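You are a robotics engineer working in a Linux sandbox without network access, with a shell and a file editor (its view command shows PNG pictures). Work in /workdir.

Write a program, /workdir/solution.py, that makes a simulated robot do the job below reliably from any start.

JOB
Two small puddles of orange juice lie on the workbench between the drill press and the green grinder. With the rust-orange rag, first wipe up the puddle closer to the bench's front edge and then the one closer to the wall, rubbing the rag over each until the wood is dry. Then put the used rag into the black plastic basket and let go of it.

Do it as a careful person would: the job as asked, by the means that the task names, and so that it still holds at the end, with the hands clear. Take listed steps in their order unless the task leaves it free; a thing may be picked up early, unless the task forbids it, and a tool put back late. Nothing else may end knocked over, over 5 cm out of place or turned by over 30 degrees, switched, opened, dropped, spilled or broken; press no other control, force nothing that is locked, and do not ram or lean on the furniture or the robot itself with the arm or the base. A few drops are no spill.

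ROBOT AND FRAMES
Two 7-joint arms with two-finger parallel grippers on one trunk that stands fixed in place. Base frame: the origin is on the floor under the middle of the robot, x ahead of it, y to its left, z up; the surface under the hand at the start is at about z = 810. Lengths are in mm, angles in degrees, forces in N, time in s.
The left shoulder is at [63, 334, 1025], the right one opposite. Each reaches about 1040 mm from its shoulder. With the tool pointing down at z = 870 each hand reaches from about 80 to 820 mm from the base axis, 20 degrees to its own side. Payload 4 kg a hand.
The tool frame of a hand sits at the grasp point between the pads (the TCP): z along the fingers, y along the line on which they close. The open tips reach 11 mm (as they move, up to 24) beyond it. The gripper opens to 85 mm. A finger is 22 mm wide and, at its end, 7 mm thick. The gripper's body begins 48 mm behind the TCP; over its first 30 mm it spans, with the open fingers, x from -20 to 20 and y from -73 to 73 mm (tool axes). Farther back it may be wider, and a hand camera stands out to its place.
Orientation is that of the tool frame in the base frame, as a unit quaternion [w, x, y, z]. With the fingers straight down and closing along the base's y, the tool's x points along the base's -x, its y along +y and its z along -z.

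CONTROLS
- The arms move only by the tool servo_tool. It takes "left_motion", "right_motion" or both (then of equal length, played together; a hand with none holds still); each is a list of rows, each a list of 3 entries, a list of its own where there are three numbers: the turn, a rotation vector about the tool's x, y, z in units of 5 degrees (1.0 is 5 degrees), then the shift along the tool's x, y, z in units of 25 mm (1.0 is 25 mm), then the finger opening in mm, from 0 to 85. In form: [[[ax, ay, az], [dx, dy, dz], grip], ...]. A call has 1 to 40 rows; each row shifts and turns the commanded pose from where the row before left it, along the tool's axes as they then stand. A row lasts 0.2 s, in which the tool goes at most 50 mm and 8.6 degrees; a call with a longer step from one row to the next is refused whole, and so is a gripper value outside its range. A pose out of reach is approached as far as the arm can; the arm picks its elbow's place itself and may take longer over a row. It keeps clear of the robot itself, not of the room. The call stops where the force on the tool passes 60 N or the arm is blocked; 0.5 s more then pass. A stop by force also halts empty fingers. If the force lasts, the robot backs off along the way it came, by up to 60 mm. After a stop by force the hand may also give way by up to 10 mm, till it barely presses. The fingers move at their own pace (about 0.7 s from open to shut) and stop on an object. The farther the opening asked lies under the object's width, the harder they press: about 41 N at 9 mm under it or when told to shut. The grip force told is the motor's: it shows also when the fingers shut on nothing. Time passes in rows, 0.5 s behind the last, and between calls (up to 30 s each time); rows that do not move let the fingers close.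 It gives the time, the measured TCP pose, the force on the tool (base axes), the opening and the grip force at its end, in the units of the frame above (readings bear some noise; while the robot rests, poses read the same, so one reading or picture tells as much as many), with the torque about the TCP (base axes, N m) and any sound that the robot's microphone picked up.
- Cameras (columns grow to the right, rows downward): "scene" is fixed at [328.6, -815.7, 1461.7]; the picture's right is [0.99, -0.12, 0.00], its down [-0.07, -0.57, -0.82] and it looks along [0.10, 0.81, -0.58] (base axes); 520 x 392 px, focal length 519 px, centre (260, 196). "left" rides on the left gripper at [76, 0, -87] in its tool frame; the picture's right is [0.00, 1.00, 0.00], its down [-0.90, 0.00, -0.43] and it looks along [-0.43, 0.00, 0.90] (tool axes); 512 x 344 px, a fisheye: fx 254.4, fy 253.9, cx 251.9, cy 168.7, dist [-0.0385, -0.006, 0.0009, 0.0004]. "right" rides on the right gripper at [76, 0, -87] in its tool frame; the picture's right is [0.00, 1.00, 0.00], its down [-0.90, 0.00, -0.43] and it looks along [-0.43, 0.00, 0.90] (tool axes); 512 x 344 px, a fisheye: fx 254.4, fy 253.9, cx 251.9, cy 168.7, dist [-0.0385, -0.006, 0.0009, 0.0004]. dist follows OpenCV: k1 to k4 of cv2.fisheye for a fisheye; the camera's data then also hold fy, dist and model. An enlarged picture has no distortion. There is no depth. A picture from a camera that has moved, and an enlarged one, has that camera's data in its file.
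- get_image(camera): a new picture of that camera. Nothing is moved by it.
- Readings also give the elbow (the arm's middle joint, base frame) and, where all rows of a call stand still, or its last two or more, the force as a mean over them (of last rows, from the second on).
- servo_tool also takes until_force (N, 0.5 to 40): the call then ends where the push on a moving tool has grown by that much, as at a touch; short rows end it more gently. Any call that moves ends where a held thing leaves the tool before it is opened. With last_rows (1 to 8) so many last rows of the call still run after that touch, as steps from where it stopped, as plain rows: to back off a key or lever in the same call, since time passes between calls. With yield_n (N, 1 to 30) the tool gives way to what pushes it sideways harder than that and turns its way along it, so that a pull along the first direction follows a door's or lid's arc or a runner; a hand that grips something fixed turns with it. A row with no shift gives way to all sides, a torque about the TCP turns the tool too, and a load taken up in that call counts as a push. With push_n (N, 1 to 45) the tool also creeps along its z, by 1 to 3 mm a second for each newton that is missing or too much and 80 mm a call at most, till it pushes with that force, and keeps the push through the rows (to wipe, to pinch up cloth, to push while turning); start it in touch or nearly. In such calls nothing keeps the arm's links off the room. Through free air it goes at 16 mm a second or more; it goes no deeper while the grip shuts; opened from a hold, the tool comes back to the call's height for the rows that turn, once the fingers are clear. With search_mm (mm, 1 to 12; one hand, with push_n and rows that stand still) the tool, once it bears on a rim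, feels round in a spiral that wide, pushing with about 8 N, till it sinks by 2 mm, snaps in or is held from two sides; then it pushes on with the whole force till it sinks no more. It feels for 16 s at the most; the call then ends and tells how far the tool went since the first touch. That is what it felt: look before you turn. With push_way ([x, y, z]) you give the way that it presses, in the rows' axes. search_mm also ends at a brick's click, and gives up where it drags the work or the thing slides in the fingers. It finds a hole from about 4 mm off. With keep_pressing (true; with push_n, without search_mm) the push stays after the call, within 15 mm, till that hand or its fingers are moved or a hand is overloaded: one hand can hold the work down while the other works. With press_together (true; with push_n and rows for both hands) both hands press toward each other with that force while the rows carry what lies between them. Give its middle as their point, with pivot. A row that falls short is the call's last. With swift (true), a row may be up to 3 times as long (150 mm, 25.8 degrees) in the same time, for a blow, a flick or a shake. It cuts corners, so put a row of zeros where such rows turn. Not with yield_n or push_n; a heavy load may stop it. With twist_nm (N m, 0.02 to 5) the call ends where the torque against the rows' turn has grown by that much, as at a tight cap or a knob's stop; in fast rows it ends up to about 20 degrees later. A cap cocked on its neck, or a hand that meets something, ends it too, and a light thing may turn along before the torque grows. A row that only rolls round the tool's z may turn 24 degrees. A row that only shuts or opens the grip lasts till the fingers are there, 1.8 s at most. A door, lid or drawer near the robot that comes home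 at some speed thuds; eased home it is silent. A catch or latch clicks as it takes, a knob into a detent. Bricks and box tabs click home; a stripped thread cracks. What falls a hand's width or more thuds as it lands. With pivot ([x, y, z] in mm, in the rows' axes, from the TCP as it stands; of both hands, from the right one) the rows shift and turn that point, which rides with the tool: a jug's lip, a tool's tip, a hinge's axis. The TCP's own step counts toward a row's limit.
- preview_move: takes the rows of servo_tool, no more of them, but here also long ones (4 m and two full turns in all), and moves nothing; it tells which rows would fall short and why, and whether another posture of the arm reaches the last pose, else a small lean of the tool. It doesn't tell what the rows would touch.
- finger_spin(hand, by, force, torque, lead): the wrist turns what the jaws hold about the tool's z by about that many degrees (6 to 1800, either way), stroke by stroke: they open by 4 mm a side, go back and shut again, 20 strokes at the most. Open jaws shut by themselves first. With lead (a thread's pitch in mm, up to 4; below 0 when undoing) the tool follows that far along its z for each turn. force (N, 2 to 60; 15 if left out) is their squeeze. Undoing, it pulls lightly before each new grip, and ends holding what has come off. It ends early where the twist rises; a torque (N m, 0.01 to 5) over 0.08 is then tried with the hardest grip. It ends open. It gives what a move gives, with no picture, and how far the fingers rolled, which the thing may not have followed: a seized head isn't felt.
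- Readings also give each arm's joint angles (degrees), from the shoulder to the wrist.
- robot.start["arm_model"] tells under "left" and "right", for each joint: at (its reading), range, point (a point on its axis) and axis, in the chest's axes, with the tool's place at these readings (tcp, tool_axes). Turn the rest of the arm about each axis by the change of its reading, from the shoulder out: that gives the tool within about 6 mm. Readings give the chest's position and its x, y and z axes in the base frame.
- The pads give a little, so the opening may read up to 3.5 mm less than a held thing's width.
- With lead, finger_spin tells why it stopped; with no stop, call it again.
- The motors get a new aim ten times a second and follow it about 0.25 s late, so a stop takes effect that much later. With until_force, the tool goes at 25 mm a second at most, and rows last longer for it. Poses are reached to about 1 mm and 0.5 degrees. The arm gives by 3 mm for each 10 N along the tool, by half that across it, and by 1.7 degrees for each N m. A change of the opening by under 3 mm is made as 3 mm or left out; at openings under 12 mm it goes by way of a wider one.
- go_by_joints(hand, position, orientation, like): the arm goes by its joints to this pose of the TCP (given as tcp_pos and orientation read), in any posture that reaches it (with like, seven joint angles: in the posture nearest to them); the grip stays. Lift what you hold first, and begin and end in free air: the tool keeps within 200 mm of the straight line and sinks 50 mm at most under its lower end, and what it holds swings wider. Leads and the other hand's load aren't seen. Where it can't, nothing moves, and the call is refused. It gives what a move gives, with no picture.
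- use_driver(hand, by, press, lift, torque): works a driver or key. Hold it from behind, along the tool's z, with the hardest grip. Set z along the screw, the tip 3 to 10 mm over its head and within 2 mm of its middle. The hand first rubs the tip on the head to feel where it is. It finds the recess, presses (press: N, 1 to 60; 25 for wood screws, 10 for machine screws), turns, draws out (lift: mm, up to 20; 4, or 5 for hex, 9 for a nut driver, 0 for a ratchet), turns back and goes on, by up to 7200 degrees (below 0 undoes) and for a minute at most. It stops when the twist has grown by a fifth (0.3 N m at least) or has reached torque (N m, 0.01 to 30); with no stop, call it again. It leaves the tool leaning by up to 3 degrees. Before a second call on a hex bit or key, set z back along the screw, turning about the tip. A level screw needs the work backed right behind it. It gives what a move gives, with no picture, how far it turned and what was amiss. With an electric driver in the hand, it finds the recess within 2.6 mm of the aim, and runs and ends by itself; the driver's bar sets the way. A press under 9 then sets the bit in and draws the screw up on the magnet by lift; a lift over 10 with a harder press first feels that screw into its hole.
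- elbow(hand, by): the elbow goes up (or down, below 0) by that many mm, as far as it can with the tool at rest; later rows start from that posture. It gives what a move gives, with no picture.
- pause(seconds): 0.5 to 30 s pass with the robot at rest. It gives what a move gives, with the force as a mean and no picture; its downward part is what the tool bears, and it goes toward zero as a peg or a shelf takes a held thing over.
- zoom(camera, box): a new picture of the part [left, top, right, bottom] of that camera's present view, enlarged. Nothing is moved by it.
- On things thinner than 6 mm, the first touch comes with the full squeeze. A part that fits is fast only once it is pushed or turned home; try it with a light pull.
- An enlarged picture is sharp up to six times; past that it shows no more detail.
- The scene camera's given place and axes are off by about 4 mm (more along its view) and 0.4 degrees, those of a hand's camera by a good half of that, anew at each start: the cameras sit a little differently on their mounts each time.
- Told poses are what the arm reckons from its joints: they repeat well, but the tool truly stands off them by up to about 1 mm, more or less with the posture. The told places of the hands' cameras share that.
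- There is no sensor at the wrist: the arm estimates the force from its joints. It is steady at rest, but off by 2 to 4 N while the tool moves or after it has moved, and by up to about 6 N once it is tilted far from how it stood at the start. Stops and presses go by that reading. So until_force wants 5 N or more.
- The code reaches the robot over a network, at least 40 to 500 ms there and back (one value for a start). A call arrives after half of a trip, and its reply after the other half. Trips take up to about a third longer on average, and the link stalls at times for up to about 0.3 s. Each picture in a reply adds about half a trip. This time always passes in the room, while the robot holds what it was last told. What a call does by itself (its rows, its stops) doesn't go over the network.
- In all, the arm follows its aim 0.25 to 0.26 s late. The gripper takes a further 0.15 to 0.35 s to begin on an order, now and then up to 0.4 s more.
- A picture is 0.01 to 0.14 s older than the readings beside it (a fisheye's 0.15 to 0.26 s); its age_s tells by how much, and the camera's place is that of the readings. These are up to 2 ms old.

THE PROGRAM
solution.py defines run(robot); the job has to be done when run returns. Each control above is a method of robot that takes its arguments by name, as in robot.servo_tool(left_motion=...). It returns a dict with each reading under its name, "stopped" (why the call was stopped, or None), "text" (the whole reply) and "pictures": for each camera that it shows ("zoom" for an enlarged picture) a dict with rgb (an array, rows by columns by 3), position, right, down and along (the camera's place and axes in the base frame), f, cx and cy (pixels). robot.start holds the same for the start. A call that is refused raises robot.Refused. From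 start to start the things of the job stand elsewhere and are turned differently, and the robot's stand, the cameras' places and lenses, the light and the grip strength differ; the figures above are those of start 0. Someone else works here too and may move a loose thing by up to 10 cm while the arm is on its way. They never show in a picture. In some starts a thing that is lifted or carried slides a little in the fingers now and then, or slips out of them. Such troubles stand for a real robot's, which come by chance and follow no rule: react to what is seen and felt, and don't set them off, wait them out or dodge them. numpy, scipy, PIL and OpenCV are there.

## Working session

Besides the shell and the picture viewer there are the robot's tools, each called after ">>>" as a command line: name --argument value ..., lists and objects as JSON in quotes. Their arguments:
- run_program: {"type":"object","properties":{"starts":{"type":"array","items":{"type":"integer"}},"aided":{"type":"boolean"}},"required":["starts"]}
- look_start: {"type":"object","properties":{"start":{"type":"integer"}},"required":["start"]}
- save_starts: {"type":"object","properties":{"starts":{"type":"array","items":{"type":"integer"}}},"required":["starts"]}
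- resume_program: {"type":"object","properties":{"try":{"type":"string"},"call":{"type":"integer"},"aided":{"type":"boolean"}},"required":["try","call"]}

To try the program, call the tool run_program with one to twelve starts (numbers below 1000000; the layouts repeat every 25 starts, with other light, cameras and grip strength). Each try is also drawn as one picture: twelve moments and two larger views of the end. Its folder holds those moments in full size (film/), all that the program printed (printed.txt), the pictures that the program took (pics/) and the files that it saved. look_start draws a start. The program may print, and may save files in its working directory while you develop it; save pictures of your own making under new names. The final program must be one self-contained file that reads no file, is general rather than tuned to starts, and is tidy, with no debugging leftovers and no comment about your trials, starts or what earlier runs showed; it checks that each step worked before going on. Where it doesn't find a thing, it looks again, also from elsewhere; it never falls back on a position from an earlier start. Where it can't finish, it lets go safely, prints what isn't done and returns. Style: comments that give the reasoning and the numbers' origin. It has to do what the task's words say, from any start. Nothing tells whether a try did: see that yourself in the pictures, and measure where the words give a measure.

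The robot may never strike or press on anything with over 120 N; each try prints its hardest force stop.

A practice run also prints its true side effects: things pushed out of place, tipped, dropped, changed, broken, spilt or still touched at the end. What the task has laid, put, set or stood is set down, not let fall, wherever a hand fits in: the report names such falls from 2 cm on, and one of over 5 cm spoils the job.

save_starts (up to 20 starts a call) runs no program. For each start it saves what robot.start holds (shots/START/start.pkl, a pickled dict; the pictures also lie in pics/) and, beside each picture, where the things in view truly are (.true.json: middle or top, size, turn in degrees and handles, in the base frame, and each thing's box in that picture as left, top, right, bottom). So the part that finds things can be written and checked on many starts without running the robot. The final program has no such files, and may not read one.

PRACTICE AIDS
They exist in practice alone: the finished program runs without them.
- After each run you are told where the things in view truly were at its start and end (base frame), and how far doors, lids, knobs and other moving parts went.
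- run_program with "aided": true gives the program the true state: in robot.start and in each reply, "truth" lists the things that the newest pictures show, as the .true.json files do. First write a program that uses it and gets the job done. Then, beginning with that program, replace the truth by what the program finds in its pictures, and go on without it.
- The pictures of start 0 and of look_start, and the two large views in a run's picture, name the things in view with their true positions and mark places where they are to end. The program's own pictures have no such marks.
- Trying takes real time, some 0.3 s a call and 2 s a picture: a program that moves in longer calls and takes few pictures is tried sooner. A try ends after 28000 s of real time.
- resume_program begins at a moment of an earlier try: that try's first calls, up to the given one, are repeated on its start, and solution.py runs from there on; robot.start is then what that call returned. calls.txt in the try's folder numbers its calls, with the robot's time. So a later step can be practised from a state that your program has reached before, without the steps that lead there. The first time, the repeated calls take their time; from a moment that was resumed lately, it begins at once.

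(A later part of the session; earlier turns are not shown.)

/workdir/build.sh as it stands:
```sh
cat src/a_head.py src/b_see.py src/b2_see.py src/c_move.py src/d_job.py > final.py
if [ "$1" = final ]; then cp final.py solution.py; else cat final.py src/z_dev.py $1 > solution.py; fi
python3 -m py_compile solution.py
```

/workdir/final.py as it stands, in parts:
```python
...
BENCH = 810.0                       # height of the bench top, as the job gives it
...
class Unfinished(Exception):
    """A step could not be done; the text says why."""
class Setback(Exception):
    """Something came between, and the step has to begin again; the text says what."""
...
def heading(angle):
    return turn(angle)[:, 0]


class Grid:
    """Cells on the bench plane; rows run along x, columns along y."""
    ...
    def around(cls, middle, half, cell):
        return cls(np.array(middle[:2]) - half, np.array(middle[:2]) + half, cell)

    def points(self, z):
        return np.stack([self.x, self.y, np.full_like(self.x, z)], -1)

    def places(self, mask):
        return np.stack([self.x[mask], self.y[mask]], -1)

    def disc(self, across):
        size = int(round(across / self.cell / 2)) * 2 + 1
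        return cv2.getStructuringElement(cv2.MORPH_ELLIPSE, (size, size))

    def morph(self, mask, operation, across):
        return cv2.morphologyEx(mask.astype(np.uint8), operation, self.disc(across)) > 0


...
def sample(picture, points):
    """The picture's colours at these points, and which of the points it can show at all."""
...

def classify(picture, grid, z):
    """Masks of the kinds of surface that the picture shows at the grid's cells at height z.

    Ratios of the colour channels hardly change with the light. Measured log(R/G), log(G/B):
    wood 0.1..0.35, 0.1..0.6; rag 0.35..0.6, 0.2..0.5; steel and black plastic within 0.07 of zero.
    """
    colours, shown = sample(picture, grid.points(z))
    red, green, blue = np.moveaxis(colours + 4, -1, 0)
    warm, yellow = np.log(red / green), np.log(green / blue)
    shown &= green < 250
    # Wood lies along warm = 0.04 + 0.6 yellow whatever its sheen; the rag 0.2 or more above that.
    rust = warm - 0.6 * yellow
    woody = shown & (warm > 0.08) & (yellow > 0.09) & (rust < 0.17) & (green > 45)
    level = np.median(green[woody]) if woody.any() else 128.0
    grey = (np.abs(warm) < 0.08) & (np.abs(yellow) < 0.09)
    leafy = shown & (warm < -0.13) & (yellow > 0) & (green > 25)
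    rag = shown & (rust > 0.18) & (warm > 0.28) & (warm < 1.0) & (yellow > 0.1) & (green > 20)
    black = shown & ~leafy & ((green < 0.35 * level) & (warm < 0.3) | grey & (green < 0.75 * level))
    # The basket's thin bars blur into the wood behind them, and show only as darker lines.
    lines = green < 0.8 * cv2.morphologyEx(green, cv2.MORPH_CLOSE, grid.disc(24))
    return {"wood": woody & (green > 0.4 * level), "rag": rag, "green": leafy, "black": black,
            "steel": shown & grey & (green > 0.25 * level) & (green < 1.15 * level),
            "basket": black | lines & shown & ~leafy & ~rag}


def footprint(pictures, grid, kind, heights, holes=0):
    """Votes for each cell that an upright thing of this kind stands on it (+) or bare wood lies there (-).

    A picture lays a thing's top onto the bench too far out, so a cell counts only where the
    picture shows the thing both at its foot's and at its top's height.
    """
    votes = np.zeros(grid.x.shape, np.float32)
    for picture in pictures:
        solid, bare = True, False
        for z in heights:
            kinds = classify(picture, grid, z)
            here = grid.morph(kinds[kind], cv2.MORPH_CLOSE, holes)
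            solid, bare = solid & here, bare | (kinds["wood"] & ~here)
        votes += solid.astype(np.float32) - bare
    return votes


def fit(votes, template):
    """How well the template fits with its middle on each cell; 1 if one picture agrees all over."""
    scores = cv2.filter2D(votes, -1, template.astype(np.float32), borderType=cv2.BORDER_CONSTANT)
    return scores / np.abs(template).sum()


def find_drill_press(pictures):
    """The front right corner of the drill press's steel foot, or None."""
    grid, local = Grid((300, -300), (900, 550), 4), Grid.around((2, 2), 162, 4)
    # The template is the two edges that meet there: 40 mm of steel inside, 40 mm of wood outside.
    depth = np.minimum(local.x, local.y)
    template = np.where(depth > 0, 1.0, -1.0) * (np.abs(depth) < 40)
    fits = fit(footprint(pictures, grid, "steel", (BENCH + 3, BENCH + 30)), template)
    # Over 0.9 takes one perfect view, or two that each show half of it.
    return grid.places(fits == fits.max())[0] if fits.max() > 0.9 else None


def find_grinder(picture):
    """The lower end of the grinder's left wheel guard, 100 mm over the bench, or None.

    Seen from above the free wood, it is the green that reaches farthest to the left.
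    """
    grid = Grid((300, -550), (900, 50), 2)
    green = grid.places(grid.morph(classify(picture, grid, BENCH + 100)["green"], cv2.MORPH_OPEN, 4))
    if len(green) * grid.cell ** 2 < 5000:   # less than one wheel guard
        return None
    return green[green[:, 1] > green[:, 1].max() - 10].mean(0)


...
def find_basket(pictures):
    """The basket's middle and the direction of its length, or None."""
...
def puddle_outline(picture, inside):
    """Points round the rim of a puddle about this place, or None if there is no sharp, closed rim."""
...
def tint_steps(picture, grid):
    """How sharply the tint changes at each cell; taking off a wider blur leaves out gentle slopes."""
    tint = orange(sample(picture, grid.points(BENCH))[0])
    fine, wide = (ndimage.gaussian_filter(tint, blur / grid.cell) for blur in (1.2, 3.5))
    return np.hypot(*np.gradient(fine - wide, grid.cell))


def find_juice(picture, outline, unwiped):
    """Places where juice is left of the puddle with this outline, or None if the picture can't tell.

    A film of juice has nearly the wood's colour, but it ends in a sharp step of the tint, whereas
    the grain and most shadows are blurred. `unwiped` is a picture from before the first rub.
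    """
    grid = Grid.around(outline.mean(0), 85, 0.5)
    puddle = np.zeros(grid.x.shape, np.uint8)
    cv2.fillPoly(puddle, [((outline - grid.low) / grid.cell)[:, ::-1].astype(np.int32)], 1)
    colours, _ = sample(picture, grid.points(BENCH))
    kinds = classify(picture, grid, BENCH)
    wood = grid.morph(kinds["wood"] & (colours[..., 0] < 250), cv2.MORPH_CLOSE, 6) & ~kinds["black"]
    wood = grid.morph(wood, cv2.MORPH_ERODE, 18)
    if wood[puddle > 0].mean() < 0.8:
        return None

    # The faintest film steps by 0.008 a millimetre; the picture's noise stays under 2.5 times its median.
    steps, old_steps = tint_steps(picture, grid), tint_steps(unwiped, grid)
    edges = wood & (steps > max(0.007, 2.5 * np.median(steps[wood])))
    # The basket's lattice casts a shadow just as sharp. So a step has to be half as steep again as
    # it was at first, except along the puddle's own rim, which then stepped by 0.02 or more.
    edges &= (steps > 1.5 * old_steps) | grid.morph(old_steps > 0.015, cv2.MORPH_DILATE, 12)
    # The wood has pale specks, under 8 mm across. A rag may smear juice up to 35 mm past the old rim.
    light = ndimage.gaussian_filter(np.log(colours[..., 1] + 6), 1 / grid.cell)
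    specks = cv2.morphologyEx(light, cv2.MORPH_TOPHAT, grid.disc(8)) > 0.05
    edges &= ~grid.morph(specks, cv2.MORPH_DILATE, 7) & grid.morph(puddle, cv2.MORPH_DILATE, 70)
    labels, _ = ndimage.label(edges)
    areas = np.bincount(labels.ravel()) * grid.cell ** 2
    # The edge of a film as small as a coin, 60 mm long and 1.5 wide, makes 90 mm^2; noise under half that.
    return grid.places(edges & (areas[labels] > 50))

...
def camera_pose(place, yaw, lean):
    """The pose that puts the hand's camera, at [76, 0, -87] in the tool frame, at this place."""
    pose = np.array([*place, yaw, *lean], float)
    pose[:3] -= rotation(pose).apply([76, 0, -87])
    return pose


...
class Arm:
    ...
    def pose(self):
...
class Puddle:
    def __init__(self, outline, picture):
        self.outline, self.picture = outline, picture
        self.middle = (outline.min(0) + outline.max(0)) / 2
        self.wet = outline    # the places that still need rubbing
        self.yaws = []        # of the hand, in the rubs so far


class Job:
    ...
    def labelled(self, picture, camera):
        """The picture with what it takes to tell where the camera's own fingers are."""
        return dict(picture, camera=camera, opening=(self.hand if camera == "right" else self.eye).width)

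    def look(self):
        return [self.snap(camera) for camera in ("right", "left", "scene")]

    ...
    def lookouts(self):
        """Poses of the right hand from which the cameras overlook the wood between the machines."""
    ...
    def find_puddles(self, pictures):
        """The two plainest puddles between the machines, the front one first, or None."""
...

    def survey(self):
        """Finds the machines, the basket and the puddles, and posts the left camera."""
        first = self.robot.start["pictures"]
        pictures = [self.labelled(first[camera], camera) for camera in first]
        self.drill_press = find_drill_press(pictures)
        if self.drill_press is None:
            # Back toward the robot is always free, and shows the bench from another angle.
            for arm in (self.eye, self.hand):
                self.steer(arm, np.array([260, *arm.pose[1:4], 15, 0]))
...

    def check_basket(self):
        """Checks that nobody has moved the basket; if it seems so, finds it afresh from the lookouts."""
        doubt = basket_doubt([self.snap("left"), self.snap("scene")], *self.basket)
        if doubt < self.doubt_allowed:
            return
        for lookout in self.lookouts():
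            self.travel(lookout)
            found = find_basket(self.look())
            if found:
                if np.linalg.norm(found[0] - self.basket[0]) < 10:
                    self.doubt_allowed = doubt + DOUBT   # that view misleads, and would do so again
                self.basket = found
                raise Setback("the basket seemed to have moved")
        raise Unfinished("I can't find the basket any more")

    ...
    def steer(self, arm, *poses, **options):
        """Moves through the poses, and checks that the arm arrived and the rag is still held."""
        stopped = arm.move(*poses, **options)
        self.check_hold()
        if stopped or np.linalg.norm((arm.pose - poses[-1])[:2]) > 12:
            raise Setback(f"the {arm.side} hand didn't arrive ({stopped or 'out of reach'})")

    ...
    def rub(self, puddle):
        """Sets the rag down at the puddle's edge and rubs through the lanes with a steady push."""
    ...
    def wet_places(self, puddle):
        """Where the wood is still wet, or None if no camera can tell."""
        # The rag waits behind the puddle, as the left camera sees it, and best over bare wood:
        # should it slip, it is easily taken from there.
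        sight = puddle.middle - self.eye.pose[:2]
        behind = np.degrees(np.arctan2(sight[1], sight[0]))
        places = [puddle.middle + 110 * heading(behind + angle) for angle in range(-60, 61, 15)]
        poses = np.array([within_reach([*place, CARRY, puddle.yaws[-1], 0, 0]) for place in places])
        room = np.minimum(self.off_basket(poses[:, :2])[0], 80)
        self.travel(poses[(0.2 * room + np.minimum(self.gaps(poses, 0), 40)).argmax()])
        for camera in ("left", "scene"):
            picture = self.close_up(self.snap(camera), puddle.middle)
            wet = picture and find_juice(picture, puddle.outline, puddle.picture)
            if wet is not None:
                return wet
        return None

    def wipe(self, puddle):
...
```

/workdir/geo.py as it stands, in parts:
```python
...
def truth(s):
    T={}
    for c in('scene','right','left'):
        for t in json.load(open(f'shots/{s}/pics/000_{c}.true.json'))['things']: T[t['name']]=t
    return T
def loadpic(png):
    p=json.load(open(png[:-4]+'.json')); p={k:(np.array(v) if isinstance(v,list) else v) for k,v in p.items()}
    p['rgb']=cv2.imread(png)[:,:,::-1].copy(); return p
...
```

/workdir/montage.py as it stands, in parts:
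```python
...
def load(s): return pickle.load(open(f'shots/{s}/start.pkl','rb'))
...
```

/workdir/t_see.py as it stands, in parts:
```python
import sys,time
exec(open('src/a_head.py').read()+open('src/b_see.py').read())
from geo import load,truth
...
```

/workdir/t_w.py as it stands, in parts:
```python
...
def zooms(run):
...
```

>>> run_program --starts '[48014]'

```text
start 48014: the program ran to its end; ended at 141 s after 85 calls; force stops 0; side effects: none; picture: runs/026_start48014/film.png
truly, at the start (base frame, mm): shop rag middle [870.0, 48.0, 811.0], its own corners [[971.0, -1.0, 811.0], [969.0, -1.0, 813.0], [771.0, 4.0, 812.0], [771.0, 1.0, 811.0]], 52% lying open; plastic basket middle [415.0, -13.0, 855.0], turned -102.0 degrees; drill press guard middle [556.0, 330.0, 1300.0], turned to 85.0 degrees (shut 0.0, open 85.0); wire wheel middle [590.0, -225.0, 970.0], turned to 0.0 degrees (shut 0.0, open 360.0); drill press chuck middle [690.0, 330.0, 1207.0], turned to 0.0 degrees (shut 0.0, open 360.0); drill press quill middle [690.0, 330.0, 1307.0], slid to -0.0 (shut 0.0, open 70.0); bench grinder switch middle [500.0, -360.0, 853.0], turned to -0.0 degrees (shut 0.0, open 50.0); aluminium spacer middle [480.0, 340.0, 820.0], turned -90.0 degrees; drill press feed lever middle [740.0, 226.0, 1370.0], turned to -0.0 degrees (shut 0.0, open 120.0)
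truly, at the end (base frame, mm): shop rag middle [412.0, -23.0, 826.0], its own corners [[416.0, -7.0, 819.0], [438.0, -6.0, 815.0], [426.0, -99.0, 815.0], [422.0, -52.0, 819.0]], 21% lying open; plastic basket middle [415.0, -13.0, 855.0], turned -103.0 degrees; wire wheel middle [590.0, -225.0, 970.0], turned to 0.0 degrees (shut 0.0, open 360.0); bench grinder switch middle [500.0, -360.0, 853.0], turned to -0.0 degrees (shut 0.0, open 50.0); drill press guard middle [556.0, 330.0, 1300.0], turned to 85.0 degrees (shut 0.0, open 85.0); aluminium spacer middle [480.0, 340.0, 820.0], turned -90.0 degrees
truly, parts that move: drill press guard turns from 0 (shut) to 85 (open) degrees: 85 at the start, 85 to 85 on the way, 85 at the end; wire wheel turns from 0 (shut) to 360 (open) degrees: 0 at the start, 0 to 0 on the way, 0 at the end; drill press chuck turns from 0 (shut) to 360 (open) degrees: 0 at the start, 0 to 0 on the way, 0 at the end; drill press quill slides from 0 (shut) to 70 (open) mm: -0 at the start, -0 to -0 on the way, -0 at the end; bench grinder switch turns from 0 (shut) to 50 (open) degrees: -0 at the start, -0 to -0 on the way, -0 at the end; drill press feed lever turns from 0 (shut) to 120 (open) degrees: -0 at the start, -0 to -0 on the way, -0 at the end
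basket ([412, -14], 78)
14s survey: d[612, 216] g[779, -219] p[[464, 154], [648, 52]]
41s take_rag: [775, -1, 973, 30, 30, 17] w2.7 f37.0
82s wet_places: 0
120s wet_places: 0
basket ([412, -12], 78)
The wood is dry and the rag is in the basket.
```

```bash
cd /workdir && head -8 runs/026_start48014/moves.txt | cut -c1-200; cat > t_d.py <<'EOF'
import sys,glob
exec(open('final.py').read())
from geo import loadpic
def pics(run,names):
    P=[]
    for n in names:
        p=loadpic(f'{run}/pics/{n}.png'); p['camera']=n.split('_')[1]; p['opening']=85; P.append(p)
    return P
if __name__=='__main__':
  rows=[]
  for names in (('000_right','000_left','000_scene'),('004_right','005_left','006_scene')):
    P=pics('runs/026_start48014',names)
    grid, local = Grid((300, -300), (900, 550), 4), Grid.around((2, 2), 162, 4)
    depth = np.minimum(local.x, local.y)
    template = np.where(depth > 0, 1.0, -1.0) * (np.abs(depth) < 40)
    V=footprint(P, grid, "steel", (BENCH + 3, BENCH + 30)); fits=fit(V,template)
    pk=(fits==ndimage.maximum_filter(fits,25))&(fits>.5); print([(p.tolist(),round(float(f),2)) for p,f in zip(grid.places(pk),fits[pk])])
    t=[]
    for p in P:
        c,_=sample(p,grid.points(BENCH+3)); v=footprint([p],grid,'steel',(BENCH+3,BENCH+30))
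        im=c[...,::-1].astype(np.uint8).copy(); im2=im//2; im2[v>0]=(255,100,0); im2[v<0]=(0,150,0)
        t.append(np.vstack([im[::-1,::-1],im2[::-1,::-1]]))
    rows.append(np.hstack(t))
  a=np.hstack(rows); P=pics('runs/026_start48014',('000_right','000_left','000_scene'))
  b=np.hstack([cv2.resize(p['rgb'][...,::-1],(a.shape[1]//3,300)) for p in P])
  cv2.imwrite('view/z.png',cv2.resize(np.vstack([a,b]),None,fx=1.25,fy=1.25))
EOF
python3 t_d.py
```

```text
8.7 left 34 [] [84, 6, 1168, 450, 0, 0] w 85.1 0.0 F [0, 0, 0] j [92, 2, 7, 82, 0, 96, -176] el [65, 317, 1445]  
11.4 right 10 [] [148, -316, 1169, 180, 17, 0] w 85.1 0.1 F [1, 2, -2] j [36, -42, -2, 108, 9, 100, 145] el [-164, -501, 1338]  
14.0 right 3 [] [204, -377, 1169, 180, 17, 0] w 85.1 0.1 F [0, 1, -1] j [42, -41, 14, 107, 18, 97, 154] el [-140, -516, 1345]  
19.1 right 3 [] [204, -377, 1169, 180, 17, 0] w 65.4 0.0 F [0, 1, 0] j [42, -41, 14, 107, 18, 97, 154] el [-141, -515, 1345]  
26.3 right 26 [] [776, 0, 962, 30, 31, 17] w 65.4 0.0 F [0, 2, 1] j [31, 48, 18, 60, -28, 40, 23] el [331, -171, 1305]  
30.7 right 7 [] [854, 45, 857, 30, 30, 18] w 65.4 0.0 F [2, 2, 0] j [28, 70, 19, 32, -28, 46, 16] el [410, -147, 1169]  
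34.3 right 9 ['until_force'] [854, 46, 833, 30, 30, 18] w 65.4 0.5 F [0, 1, 1] j [28, 71, 18, 34, -28, 43, 17] el [413, -145, 1161] stopped in row 8 (right hand): the force on the tool changed by as m
38.9 right 3 ['push_n', 'push_way'] [856, 47, 838, 30, 31, 18] w 2.7 36.8 F [0, 1, 8] j [28, 71, 18, 34, -28, 42, 18] el [413, -146, 1163]  
[([328, 304], 0.51), ([336, -116], 1.18), ([420, 548], 0.87), ([452, 308], 0.98), ([532, 56], 0.56), ([600, 232], 1.07), ([712, 220], 0.61), ([760, 4], 1.12), ([768, -88], 0.57), ([892, -140], 0.65), ([896, -24], 0.52), ([896, 80], 0.53)]
[([364, -128], 0.81), ([408, 548], 0.57), ([412, 548], 0.57), ([416, 548], 0.57), ([456, 216], 0.69), ([484, -220], 0.57), ([608, 220], 0.76), ([736, 548], 0.57), ([764, -64], 0.68), ([764, -60], 0.68), ([896, -152], 0.54), ([896, -148], 0.54)]
```

View /workdir/view/z.png

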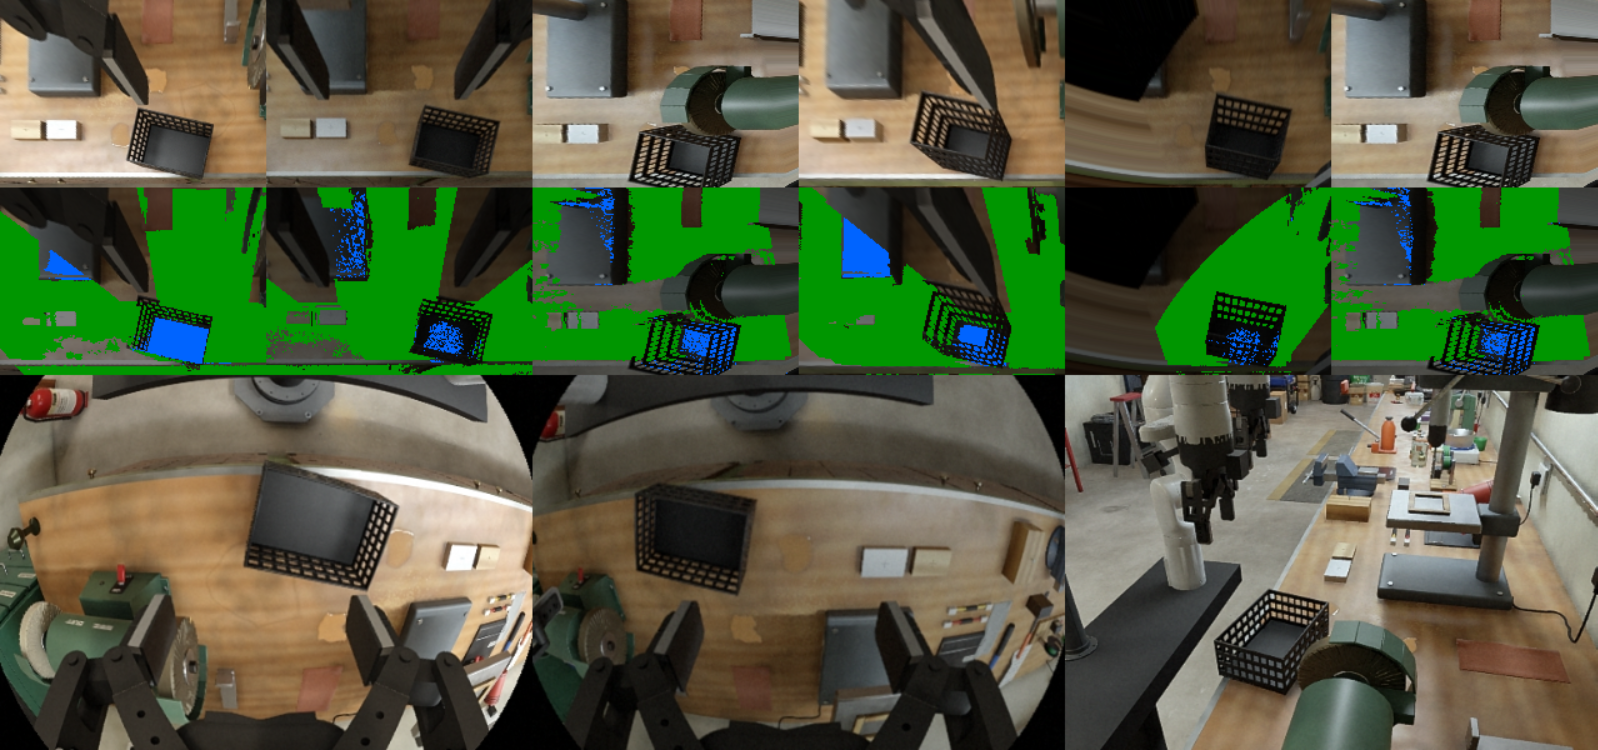

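>>> save_starts --starts '[48014,60014,60039,60064,60089,60002,60027,60003,60028,60007,60032,60022,60047,60001,60026,60004,60029,60018,60043,60024]'

```text
shots/48014: start.pkl, pics/000_scene.true.json, pics/000_right.true.json, pics/000_left.true.json
shots/60014: start.pkl, pics/000_scene.true.json, pics/000_right.true.json, pics/000_left.true.json
shots/60039: start.pkl, pics/000_scene.true.json, pics/000_right.true.json, pics/000_left.true.json
shots/60064: start.pkl, pics/000_scene.true.json, pics/000_right.true.json, pics/000_left.true.json
shots/60089: start.pkl, pics/000_scene.true.json, pics/000_right.true.json, pics/000_left.true.json
shots/60002: start.pkl, pics/000_scene.true.json, pics/000_right.true.json, pics/000_left.true.json
shots/60027: start.pkl, pics/000_scene.true.json, pics/000_right.true.json, pics/000_left.true.json
shots/60003: start.pkl, pics/000_scene.true.json, pics/000_right.true.json, pics/000_left.true.json
shots/60028: start.pkl, pics/000_scene.true.json, pics/000_right.true.json, pics/000_left.true.json
shots/60007: start.pkl, pics/000_scene.true.json, pics/000_right.true.json, pics/000_left.true.json
shots/60032: start.pkl, pics/000_scene.true.json, pics/000_right.true.json, pics/000_left.true.json
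shots/60022: start.pkl, pics/000_scene.true.json, pics/000_right.true.json, pics/000_left.true.json
shots/60047: start.pkl, pics/000_scene.true.json, pics/000_right.true.json, pics/000_left.true.json
shots/60001: start.pkl, pics/000_scene.true.json, pics/000_right.true.json, pics/000_left.true.json
shots/60026: start.pkl, pics/000_scene.true.json, pics/000_right.true.json, pics/000_left.true.json
shots/60004: start.pkl, pics/000_scene.true.json, pics/000_right.true.json, pics/000_left.true.json
shots/60029: start.pkl, pics/000_scene.true.json, pics/000_right.true.json, pics/000_left.true.json
shots/60018: start.pkl, pics/000_scene.true.json, pics/000_right.true.json, pics/000_left.true.json
shots/60043: start.pkl, pics/000_scene.true.json, pics/000_right.true.json, pics/000_left.true.json
shots/60024: start.pkl, pics/000_scene.true.json, pics/000_right.true.json, pics/000_left.true.json
```

```bash
cd /workdir; ls shots | wc -l; ls shots/0 shots/0/pics; nproc
```

```text
65
shots/0:
pics
start.pkl

shots/0/pics:
000_left.json
000_left.png
000_left.true.json
000_right.json
000_right.png
000_right.true.json
000_scene.json
000_scene.png
000_scene.true.json
2
```

>>> save_starts --starts '[61000,61005,61006,61008,61009,61010,61011,61012,61013,61014,61015,61016,61017,61019,61020,61021,61023,61002,61003,61007]'

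```text
shots/61000: start.pkl, pics/000_scene.true.json, pics/000_right.true.json, pics/000_left.true.json
shots/61005: start.pkl, pics/000_scene.true.json, pics/000_right.true.json, pics/000_left.true.json
shots/61006: start.pkl, pics/000_scene.true.json, pics/000_right.true.json, pics/000_left.true.json
shots/61008: start.pkl, pics/000_scene.true.json, pics/000_right.true.json, pics/000_left.true.json
shots/61009: start.pkl, pics/000_scene.true.json, pics/000_right.true.json, pics/000_left.true.json
shots/61010: start.pkl, pics/000_scene.true.json, pics/000_right.true.json, pics/000_left.true.json
shots/61011: start.pkl, pics/000_scene.true.json, pics/000_right.true.json, pics/000_left.true.json
shots/61012: start.pkl, pics/000_scene.true.json, pics/000_right.true.json, pics/000_left.true.json
shots/61013: start.pkl, pics/000_scene.true.json, pics/000_right.true.json, pics/000_left.true.json
shots/61014: start.pkl, pics/000_scene.true.json, pics/000_right.true.json, pics/000_left.true.json
shots/61015: start.pkl, pics/000_scene.true.json, pics/000_right.true.json, pics/000_left.true.json
shots/61016: start.pkl, pics/000_scene.true.json, pics/000_right.true.json, pics/000_left.true.json
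shots/61017: start.pkl, pics/000_scene.true.json, pics/000_right.true.json, pics/000_left.true.json
shots/61019: start.pkl, pics/000_scene.true.json, pics/000_right.true.json, pics/000_left.true.json
shots/61020: start.pkl, pics/000_scene.true.json, pics/000_right.true.json, pics/000_left.true.json
shots/61021: start.pkl, pics/000_scene.true.json, pics/000_right.true.json, pics/000_left.true.json
shots/61023: start.pkl, pics/000_scene.true.json, pics/000_right.true.json, pics/000_left.true.json
shots/61002: start.pkl, pics/000_scene.true.json, pics/000_right.true.json, pics/000_left.true.json
shots/61003: start.pkl, pics/000_scene.true.json, pics/000_right.true.json, pics/000_left.true.json
shots/61007: start.pkl, pics/000_scene.true.json, pics/000_right.true.json, pics/000_left.true.json
```

>>> save_starts --starts '[62000,62001,62002,62003,62004,62006,62007,62010,62012,62014,62016,62017,62018,62019,62020,62022,62023,62024,62039,62064]'

```text
shots/62000: start.pkl, pics/000_scene.true.json, pics/000_right.true.json, pics/000_left.true.json
shots/62001: start.pkl, pics/000_scene.true.json, pics/000_right.true.json, pics/000_left.true.json
shots/62002: start.pkl, pics/000_scene.true.json, pics/000_right.true.json, pics/000_left.true.json
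shots/62003: start.pkl, pics/000_scene.true.json, pics/000_right.true.json, pics/000_left.true.json
shots/62004: start.pkl, pics/000_scene.true.json, pics/000_right.true.json, pics/000_left.true.json
shots/62006: start.pkl, pics/000_scene.true.json, pics/000_right.true.json, pics/000_left.true.json
shots/62007: start.pkl, pics/000_scene.true.json, pics/000_right.true.json, pics/000_left.true.json
shots/62010: start.pkl, pics/000_scene.true.json, pics/000_right.true.json, pics/000_left.true.json
shots/62012: start.pkl, pics/000_scene.true.json, pics/000_right.true.json, pics/000_left.true.json
shots/62014: start.pkl, pics/000_scene.true.json, pics/000_right.true.json, pics/000_left.true.json
shots/62016: start.pkl, pics/000_scene.true.json, pics/000_right.true.json, pics/000_left.true.json
shots/62017: start.pkl, pics/000_scene.true.json, pics/000_right.true.json, pics/000_left.true.json
shots/62018: start.pkl, pics/000_scene.true.json, pics/000_right.true.json, pics/000_left.true.json
shots/62019: start.pkl, pics/000_scene.true.json, pics/000_right.true.json, pics/000_left.true.json
shots/62020: start.pkl, pics/000_scene.true.json, pics/000_right.true.json, pics/000_left.true.json
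shots/62022: start.pkl, pics/000_scene.true.json, pics/000_right.true.json, pics/000_left.true.json
shots/62023: start.pkl, pics/000_scene.true.json, pics/000_right.true.json, pics/000_left.true.json
shots/62024: start.pkl, pics/000_scene.true.json, pics/000_right.true.json, pics/000_left.true.json
shots/62039: start.pkl, pics/000_scene.true.json, pics/000_right.true.json, pics/000_left.true.json
shots/62064: start.pkl, pics/000_scene.true.json, pics/000_right.true.json, pics/000_left.true.json
```

```bash
cd /workdir && cat > data.py <<'EOF'
import glob,os,numpy as np
from geo import loadpic,truth
def offset(s): return np.round((np.array(truth(s%25)['shop rag']['centre'][:2])-(770,-52))/50)*50
def trio(d,names):
    P=[]
    for n in names:
        p=loadpic(f'{d}/pics/{n}.png'); p['camera']=n.split('_')[1]; p['opening']=85; P.append(p)
    return P
def firsts():
    seen={}
    for d in sorted(glob.glob('shots/*'))+sorted(glob.glob('runs/*')):
        s=int(d.split('start')[-1].split('/')[-1])
        if s not in seen and os.path.exists(d+'/pics/000_right.png'): seen[s]=d
    for s,d in seen.items(): yield s,trio(d,('000_right','000_left','000_scene'))
def seconds():
    seen={}
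    for d in sorted(glob.glob('runs/*')):
        s=int(d.split('start')[-1])
        if os.path.exists(d+'/pics/000_right.png'): seen[s]=d
    for s,d in seen.items():
        fs=[os.path.basename(f)[:-4] for f in sorted(glob.glob(d+'/pics/*.png'))][3:6]
        yield s,trio(d,fs)
EOF
cat > t_d2.py <<'EOF'
exec(open('final.py').read())
from data import *
rows={}
for name,gen in(('first',firsts),('second',seconds)):
  for s,P in gen():
    c=offset(s)+(504,132)
    for p in P:
        g=Grid(c+(10,20),c+(110,170),4); col,sh=sample(p,g.points(BENCH+30))
        G=Grid((300, -300), (900, 550), 4); cc,ss=sample(p,G.points(BENCH)); k=classify(p,G,BENCH)
        lev=np.median(cc[...,1][k['wood']]+4)
        if sh.mean()<.3: continue
        r,gr,b=(col[sh]+4).T
        rows.setdefault(p['camera'],[]).append([*np.percentile(np.log(r/gr),[10,90]),*np.percentile(np.log(gr/b),[10,90]),*np.percentile(gr/lev,[10,90])])
for k,v in rows.items():
    v=np.array(v); print(k,len(v)); print(np.percentile(v,[0,5,50,95,100],axis=0).round(2))
EOF
python3 t_d2.py
```

```text
right 161
[[-0.14 -0.11 -0.09 -0.05  0.55  0.88]
 [-0.11 -0.07 -0.07 -0.02  0.6   0.94]
 [-0.05 -0.01 -0.03  0.01  0.67  1.06]
 [ 0.    0.05  0.    0.06  0.87  1.35]
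 [ 0.03  0.07  0.03  0.09  0.98  1.6 ]]
left 165
[[-0.23 -0.2  -0.12 -0.08  0.51  0.65]
 [-0.1  -0.06 -0.08 -0.03  0.52  0.73]
 [-0.06 -0.01 -0.04  0.02  0.57  0.93]
 [-0.02  0.02  0.    0.06  0.65  1.1 ]
 [ 0.02  0.06  0.03  0.11  0.81  1.34]]
scene 164
[[-0.11 -0.08 -0.08 -0.07  0.12  0.84]
 [-0.09 -0.06 -0.06 -0.03  0.36  0.95]
 [-0.04 -0.01 -0.03 -0.    0.78  1.14]
 [ 0.    0.08 -0.    0.18  1.04  1.55]
 [ 0.09  0.21  0.12  0.29  1.24  1.84]]
```

```bash
cd /workdir && cat > t_d3.py <<'EOF'
exec(open('final.py').read())
from data import *
import pickle,sys
src=open('src/b_see.py').read()
def variant(expr):
    s=src[src.index('def classify'):src.index('def footprint')].replace('shown & grey & (green > 0.25 * level) & (green < 1.15 * level)',expr)
    exec(s,globals())
V={'old':'shown & grey & (green > 0.25 * level) & (green < 1.15 * level)',
   'cool':'shown & ~leafy & (warm < 0.08) & (yellow < 0.09) & (green > 0.25 * level)',
   'cool13':'shown & ~leafy & (warm < 0.08) & (yellow < 0.09) & (green > 0.25 * level) & (green < 1.4 * level)',
   'cool40':'shown & ~leafy & (warm < 0.08) & (yellow < 0.09) & (green > 0.4 * level)'}
grid=Grid((300,-300),(900,550),4)
D=[('a',s,P) for s,P in firsts()]+[('b',s,P) for s,P in seconds()]
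out={}
for k,e in V.items():
    variant(e)
    out[k]=[(t,s,offset(s)+(504,132),footprint(P,grid,'steel',(BENCH+3,BENCH+30))) for t,s,P in D]
pickle.dump(out,open('view/steel.pkl','wb'))
EOF
python3 t_d3.py; cat > t_d4.py <<'EOF'
exec(open('final.py').read())
import pickle
out=pickle.load(open('view/steel.pkl','rb'))
grid=Grid((300,-300),(900,550),4)
def T(half,w,band=40):
    local=Grid.around((2,2),half,4); depth=np.minimum(local.x,local.y)
    t=np.where(depth>0,1.0,-1.0)*(np.abs(depth)<band)
    t=np.where(depth>=band,w,t); t[local.y>200]=0
    return t
for k,L in out.items():
  for name,t in(('edge',T(162,0)),('162w1',T(162,1)),('202w.3',T(202,.3)),('202w1',T(202,1)),('302w.5',T(302,.5))):
    line=f'{k:7}{name:7}'
    for tag in 'ab':
        R=[]
        for tg,s,c,V in L:
            if tg!=tag: continue
            f=fit(V,t); d=np.hypot(grid.x-c[0],grid.y-c[1]); best=grid.places(f==f.max())[0]
            R.append((f[d<30].max(),f[d>80].max(),np.abs(best-c).max(),s))
        R=np.array(R); m=R[:,0]-R[:,1]
        line+=f' | {tag} true min {R[:,0].min():.2f} p5 {np.percentile(R[:,0],5):.2f} false max {R[:,1].max():.2f} margin min {m.min():.2f} p5 {np.percentile(m,5):.2f} err p95 {np.percentile(R[:,2],95):.0f} max {R[:,2].max():.0f}'
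    print(line)
EOF
python3 t_d4.py
```

```text
old    edge    | a true min 1.07 p5 1.51 false max 1.72 margin min -0.13 p5 0.26 err p95 16 max 390 | b true min 0.76 p5 1.60 false max 1.70 margin min -0.05 p5 0.27 err p95 13 max 360
old    162w1   | a true min 0.80 p5 1.34 false max 1.54 margin min -0.47 p5 0.39 err p95 20 max 398 | b true min 0.79 p5 1.21 false max 1.37 margin min 0.02 p5 0.37 err p95 13 max 18
old    202w.3  | a true min 0.84 p5 1.27 false max 1.15 margin min -0.04 p5 0.45 err p95 16 max 348 | b true min 0.70 p5 1.25 false max 1.11 margin min 0.08 p5 0.56 err p95 13 max 16
old    202w1   | a true min 0.65 p5 1.07 false max 1.21 margin min -0.15 p5 0.40 err p95 22 max 356 | b true min 0.67 p5 0.98 false max 1.39 margin min 0.22 p5 0.39 err p95 16 max 20
old    302w.5  | a true min 0.65 p5 1.01 false max 1.07 margin min 0.17 p5 0.35 err p95 17 max 22 | b true min 0.56 p5 1.05 false max 1.19 margin min 0.10 p5 0.47 err p95 15 max 18
cool   edge    | a true min 1.23 p5 1.54 false max 1.74 margin min 0.06 p5 0.31 err p95 15 max 18 | b true min 0.72 p5 1.79 false max 1.75 margin min -0.09 p5 0.32 err p95 13 max 364
cool   162w1   | a true min 1.38 p5 1.70 false max 1.49 margin min 0.09 p5 0.57 err p95 16 max 24 | b true min 1.06 p5 1.93 false max 1.44 margin min 0.24 p5 0.83 err p95 14 max 16
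cool   202w.3  | a true min 1.26 p5 1.52 false max 1.21 margin min 0.40 p5 0.63 err p95 14 max 20 | b true min 0.83 p5 1.76 false max 1.18 margin min 0.20 p5 0.83 err p95 13 max 16
cool   202w1   | a true min 1.30 p5 1.55 false max 1.39 margin min 0.43 p5 0.64 err p95 23 max 30 | b true min 0.98 p5 1.83 false max 1.43 margin min 0.22 p5 0.80 err p95 14 max 16
cool   302w.5  | a true min 1.10 p5 1.25 false max 1.23 margin min 0.20 p5 0.37 err p95 16 max 22 | b true min 0.74 p5 1.55 false max 1.39 margin min 0.05 p5 0.52 err p95 17 max 18
cool13 edge    | a true min 1.35 p5 1.57 false max 1.75 margin min 0.05 p5 0.34 err p95 15 max 18 | b true min 0.84 p5 1.77 false max 1.74 margin min 0.02 p5 0.32 err p95 12 max 14
cool13 162w1   | a true min 1.40 p5 1.69 false max 1.48 margin min 0.06 p5 0.53 err p95 16 max 24 | b true min 1.08 p5 1.92 false max 1.44 margin min 0.25 p5 0.82 err p95 13 max 14
cool13 202w.3  | a true min 1.21 p5 1.54 false max 1.20 margin min 0.35 p5 0.60 err p95 16 max 20 | b true min 0.87 p5 1.70 false max 1.18 margin min 0.22 p5 0.79 err p95 13 max 16
cool13 202w1   | a true min 1.10 p5 1.53 false max 1.26 margin min 0.41 p5 0.64 err p95 22 max 30 | b true min 0.97 p5 1.71 false max 1.43 margin min 0.37 p5 0.73 err p95 14 max 20
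cool13 302w.5  | a true min 1.00 p5 1.25 false max 1.20 margin min 0.25 p5 0.38 err p95 16 max 22 | b true min 0.75 p5 1.49 false max 1.38 margin min 0.14 p5 0.52 err p95 17 max 18
cool40 edge    | a true min 1.23 p5 1.52 false max 1.70 margin min 0.06 p5 0.37 err p95 15 max 18 | b true min 0.72 p5 1.78 false max 1.74 margin min -0.09 p5 0.34 err p95 13 max 152
cool40 162w1   | a true min 1.37 p5 1.69 false max 1.41 margin min 0.35 p5 0.67 err p95 15 max 24 | b true min 1.05 p5 1.93 false max 1.39 margin min 0.36 p5 0.86 err p95 14 max 16
cool40 202w.3  | a true min 1.26 p5 1.52 false max 1.18 margin min 0.50 p5 0.67 err p95 15 max 20 | b true min 0.83 p5 1.75 false max 1.14 margin min 0.19 p5 0.84 err p95 13 max 16
cool40 202w1   | a true min 1.29 p5 1.54 false max 1.38 margin min 0.43 p5 0.64 err p95 23 max 30 | b true min 0.97 p5 1.83 false max 1.34 margin min 0.21 p5 0.84 err p95 14 max 16
cool40 302w.5  | a true min 1.09 p5 1.23 false max 1.22 margin min 0.19 p5 0.35 err p95 17 max 22 | b true min 0.72 p5 1.54 false max 1.38 margin min 0.03 p5 0.51 err p95 17 max 18
```

```bash
cd /workdir && cat > t_d5.py <<'EOF'
exec(open('final.py').read())
import pickle
out=pickle.load(open('view/steel.pkl','rb'))
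grid=Grid((300,-300),(900,550),4)
L_=Grid.around((2,2),202,4); x,y=L_.x,L_.y; depth=np.minimum(x,y)
foot=(depth>0)*1.0; front=-1.0*((x<0)&(x>-40)&(y>0)); right=-1.0*((y<0)&(y>-40)&(x>0))
edge=np.where(depth>0,1.0,-1.0)*(np.abs(depth)<40)
mix=np.where(depth>=40,.3,edge)
def s_min(V): return np.minimum.reduce([fit(V,t) for t in(foot,front,right)])
def s_gate(V): return np.minimum(fit(V,edge),2*fit(V,foot))
def s_gate15(V): return np.minimum(fit(V,edge),1.5*fit(V,foot))
def s_mix(V): return fit(V,mix)
def s_mixgate(V): return np.minimum(fit(V,mix),2*fit(V,foot))
def s_geo(V): return np.sqrt(np.maximum(fit(V,edge),0)*np.maximum(fit(V,foot),0))
def s_geo3(V): return np.cbrt(np.prod([np.maximum(fit(V,t),0) for t in(foot,front,right)],axis=0))
for k in('cool','cool40'):
  L=out[k]
  for fn in(s_min,s_gate,s_gate15,s_mix,s_mixgate,s_geo,s_geo3):
    line=f'{k:7}{fn.__name__:10}'
    for tag in 'ab':
        R=[]
        for tg,s,c,V in L:
            if tg!=tag or (tag=='b' and s==48014): continue
            f=fn(V); d=np.hypot(grid.x-c[0],grid.y-c[1]); best=grid.places(f==f.max())[0]
            R.append((f[d<30].max(),f[d>120].max(),np.abs(best-c).max(),s))
        R=np.array(R); m=R[:,0]-R[:,1]
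        line+=f' | {tag}{len(R)} true min {R[:,0].min():.2f} false max {R[:,1].max():.2f} margin min {m.min():.2f} p5 {np.percentile(m,5):.2f} err p95 {np.percentile(R[:,2],95):.0f} max {R[:,2].max():.0f}'
    print(line)
EOF
python3 t_d5.py
```

```text
cool   s_min      | a135 true min 0.94 false max 0.58 margin min 0.48 p5 0.99 err p95 33 max 56 | b30 true min 1.35 false max 0.46 margin min 1.19 p5 1.49 err p95 25 max 46
cool   s_gate     | a135 true min 1.20 false max 0.92 margin min 0.28 p5 0.91 err p95 14 max 16 | b30 true min 1.69 false max 0.93 margin min 1.01 p5 1.04 err p95 11 max 12
cool   s_gate15   | a135 true min 1.20 false max 0.89 margin min 0.34 p5 0.94 err p95 14 max 16 | b30 true min 1.69 false max 0.85 margin min 1.03 p5 1.16 err p95 11 max 12
cool   s_mix      | a135 true min 1.26 false max 1.21 margin min 0.40 p5 0.69 err p95 14 max 20 | b30 true min 1.69 false max 1.15 margin min 0.91 p5 0.97 err p95 10 max 14
cool   s_mixgate  | a135 true min 1.26 false max 0.92 margin min 0.40 p5 0.96 err p95 14 max 20 | b30 true min 1.69 false max 0.86 margin min 1.18 p5 1.20 err p95 10 max 14
cool   s_geo      | a135 true min 1.25 false max 0.89 margin min 0.60 p5 1.01 err p95 12 max 16 | b30 true min 1.60 false max 0.95 margin min 1.14 p5 1.15 err p95 8 max 8
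cool   s_geo3     | a135 true min 1.31 false max 1.23 margin min 0.25 p5 0.89 err p95 35 max 46 | b30 true min 1.85 false max 0.96 margin min 1.23 p5 1.49 err p95 32 max 42
cool40 s_min      | a135 true min 0.94 false max 0.55 margin min 0.45 p5 1.08 err p95 33 max 56 | b30 true min 1.35 false max 0.42 margin min 1.20 p5 1.49 err p95 25 max 46
cool40 s_gate     | a135 true min 1.19 false max 0.85 margin min 0.50 p5 0.98 err p95 15 max 16 | b30 true min 1.69 false max 0.84 margin min 1.03 p5 1.11 err p95 11 max 12
cool40 s_gate15   | a135 true min 1.19 false max 0.81 margin min 0.55 p5 1.02 err p95 15 max 16 | b30 true min 1.69 false max 0.79 margin min 1.03 p5 1.15 err p95 11 max 12
cool40 s_mix      | a135 true min 1.26 false max 1.14 margin min 0.50 p5 0.77 err p95 15 max 20 | b30 true min 1.68 false max 1.14 margin min 0.92 p5 0.98 err p95 12 max 14
cool40 s_mixgate  | a135 true min 1.26 false max 0.80 margin min 0.70 p5 1.05 err p95 15 max 20 | b30 true min 1.68 false max 0.83 margin min 1.19 p5 1.26 err p95 12 max 14
cool40 s_geo      | a135 true min 1.25 false max 0.83 margin min 0.70 p5 1.02 err p95 12 max 16 | b30 true min 1.60 false max 0.90 margin min 1.14 p5 1.17 err p95 8 max 8
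cool40 s_geo3     | a135 true min 1.31 false max 0.93 margin min 0.54 p5 0.99 err p95 35 max 46 | b30 true min 1.85 false max 0.95 margin min 1.24 p5 1.52 err p95 32 max 42
```

```bash
cd /workdir && python3 - <<'EOF'
p='src/b_see.py'; s=open(p).read()
s=s.replace('''    wood 0.1..0.35, 0.1..0.6; rag 0.35..0.6, 0.2..0.5; steel and black plastic within 0.07 of zero.
''','''    wood 0.1..0.35, 0.1..0.6; rag 0.35..0.6, 0.2..0.5; black plastic within 0.07 of zero; the drill
    press's steel likewise, or bluer. That steel is at least half as bright as the wood.
''')
s=s.replace('''"steel": shown & grey & (green > 0.25 * level) & (green < 1.15 * level),''',
 '''"steel": shown & ~leafy & (warm < 0.08) & (yellow < 0.09) & (green > 0.4 * level),''')
old=s[s.index('def find_drill_press'):s.index('def find_grinder')]
new='''def find_drill_press(pictures):
    """The front right corner of the drill press's steel foot, or None."""
    grid, local = Grid((300, -300), (900, 550), 4), Grid.around((2, 2), 202, 4)
    votes = footprint(pictures, grid, "steel", (BENCH + 3, BENCH + 30))
    # The two edges that meet there tell the place: 40 mm of steel inside, 40 mm of wood outside.
    # A square of steel, the foot's 200 mm wide, has to lie behind them: the basket's floor may
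    # shine just as grey, but is smaller.
    depth = np.minimum(local.x, local.y)
    edges, square = fit(votes, np.sign(depth) * (np.abs(depth) < 40)), fit(votes, depth > 0)
    fits = np.sqrt(np.maximum(edges, 0) * np.maximum(square, 0))
    # Over 1 takes more than one perfect view.
    return grid.places(fits == fits.max())[0] if fits.max() > 1 else None


'''
s=s.replace(old,new); open(p,'w').write(s)

p='src/b2_see.py'; s=open(p).read()
s=s.replace('def find_juice(picture, outline, unwiped):','def find_juice(picture, outline, earlier):')
s=s.replace("`unwiped` is a picture from before the first rub.","`earlier` is a picture from before the last rub.")
s=s.replace("tint_steps(unwiped, grid)","tint_steps(earlier, grid)")
old=s[s.index("    # The basket's lattice casts"):s.index("    # The wood has pale specks")]
new='''    # The basket's lattice casts a shadow as sharp as a faint film, but a rub leaves a shadow as it
    # was. So a step counts only if it has grown, or where a puddle's rim, 0.02 or more, ran before.
    old_steps = cv2.dilate(old_steps, grid.disc(2))
    edges &= (steps > 1.3 * old_steps) | grid.morph(old_steps > 0.015, cv2.MORPH_DILATE, 10)
'''
s=s.replace(old,new); open(p,'w').write(s)

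p='src/d_job.py'; s=open(p).read()
s=s.replace('''        self.outline, self.picture = outline, picture
''','''        self.outline = outline
        self.picture = picture   # the last close-up of it
''')
s=s.replace('''        self.wet = outline    # the places that still need rubbing
        self.yaws = []        # of the hand, in the rubs so far''','''        self.wet = outline       # the places that still need rubbing
        self.yaws = []           # of the hand, in the rubs so far''')
s=s.replace('''            if wet is not None:
                return wet
''','''            if wet is not None:
                puddle.picture = picture
                return wet
''')
old=s[s.index('    def survey(self):'):s.index('    def check_basket(self):')]
new='''    def first_look(self):
        """Finds the drill press, which overhangs the bench, before any hand goes near it."""
        first = self.robot.start["pictures"]
        pictures = [self.labelled(first[camera], camera) for camera in first]
        self.drill_press = find_drill_press(pictures)
        if self.drill_press is None:
            # Back toward the robot is always free, and shows the bench from another angle.
            for arm in (self.eye, self.hand):
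                self.steer(arm, np.array([260, *arm.pose[1:4], 15, 0]))
            self.drill_press = find_drill_press(pictures + self.look())
        if self.drill_press is None:
            raise Unfinished("I can't find the drill press")

    def survey(self):
        """Finds the machines, the basket and the puddles, and posts the left camera."""
        if self.drill_press is None:
            self.first_look()

        # The left camera watches from before the drill press, out of the right hand's way. It first
        # draws back from the chuck guard, and it rolls the long way round, where its wrist has room.
        post = camera_pose([*(self.drill_press + (-335, 195)), BENCH + 390], 500, 33 * heading(-45))
        here = self.eye.pose
        back = np.array([min(here[0], post[0]), *here[1:]])
        aside = np.array([*post[:3], 250, 0, 0])
        self.steer(self.eye, back, aside, aside + [0, 0, 0, 250, 0, 0], post, speed=200)

        for lookout in self.lookouts():
            self.steer(self.hand, lookout)
            pictures = self.look()
            corner = find_drill_press(pictures)
            if corner is None:
                continue
            # Each look is good to 20 mm. If two differ by more, both cameras stand in the wrong place.
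            shift, self.drill_press = np.linalg.norm(corner - self.drill_press), corner
            if shift > 40:
                raise Setback("the drill press isn't where it first seemed")
            self.grinder = find_grinder(pictures[0])
            if self.grinder is None:
                continue
            self.basket, self.puddles = find_basket(pictures), self.find_puddles(pictures)
            if self.basket and self.puddles:
                return
        raise Unfinished("I can't find the two machines, the basket and two puddles")

'''
s=s.replace(old,new); open(p,'w').write(s)
EOF
sh build.sh; awk 'length>108' final.py
cat > t_j.py <<'EOF'
import sys
exec(open('t_w.py').read().split("if __name__")[0])
for arg in sys.argv[1:]:
  for which in (0,1):
    Z=[z for z in zooms(arg) if z[0]==which]
    out=puddle_outline(Z[0][2], np.array(Z[0][3],float))
    if out is None: print(arg,which,'no outline'); continue
    g=Grid.around(out.mean(0),50,.5); r=[]
    for a,b in zip(Z,Z[1:]):
        w=find_juice(b[2],out,a[2]); r.append((None if w is None else len(w), round(float(np.percentile(tint_steps(b[2],g),99.8)),3)))
    if len(r)>1 or r[0][0]!=0 or r[0][1]>.0085: print(arg,'FW'[which],r)
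EOF
python3 t_j.py $(ls runs | grep -E '^02[0145]_')
```

```text
020_start2030 F [(0, 0.01)]
020_start6138 F [(0, 0.009)]
020_start6138 W [(0, 0.009)]
020_start9223 W [(0, 0.011), (0, 0.011), (0, 0.01), (0, 0.011), (0, 0.011)]
021_start2030 F [(2668, 0.027), (0, 0.01), (0, 0.009), (0, 0.011)]
021_start2030 W [(2666, 0.035), (0, 0.007), (0, 0.007), (0, 0.006)]
021_start3058 F [(3917, 0.026), (0, 0.006), (0, 0.005), (0, 0.005)]
021_start3058 W [(5146, 0.029), (1589, 0.033), (0, 0.007), (0, 0.006)]
021_start9223 F [(405, 0.018), (0, 0.006), (0, 0.006), (0, 0.006)]
021_start9223 W [(2847, 0.029), (0, 0.01), (0, 0.01), (0, 0.01)]
024_start20023 F [(0, 0.01)]
024_start20023 W [(0, 0.009)]
024_start20980 F [(0, 0.009)]
024_start23904 F [(0, 0.009)]
024_start25865 F [(0, 0.011)]
024_start26841 F [(0, 0.009)]
024_start26841 W [(0, 0.009)]
024_start27819 W [(0, 0.01)]
024_start29758 F [(0, 0.01)]
024_start30735 W [(0, 0.009)]
025_start42002 F [(0, 0.011)]
025_start42002 W [(679, 0.012), (0, 0.011), (277, 0.011), (0, 0.011), (0, 0.011)]
025_start46011 F [(0, 0.015)]
025_start46011 W [(0, 0.01)]
025_start47012 W [(0, 0.011)]
025_start48014 F [(0, 0.016)]
025_start48014 W [(0, 0.281)]
025_start49017 F [(0, 0.012)]
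025_start49017 W [(0, 0.012)]
025_start50018 F [(0, 0.011)]
025_start50018 W [(0, 0.011)]
025_start51020 W [(0, 0.01)]
025_start52022 W [(0, 0.009)]
```

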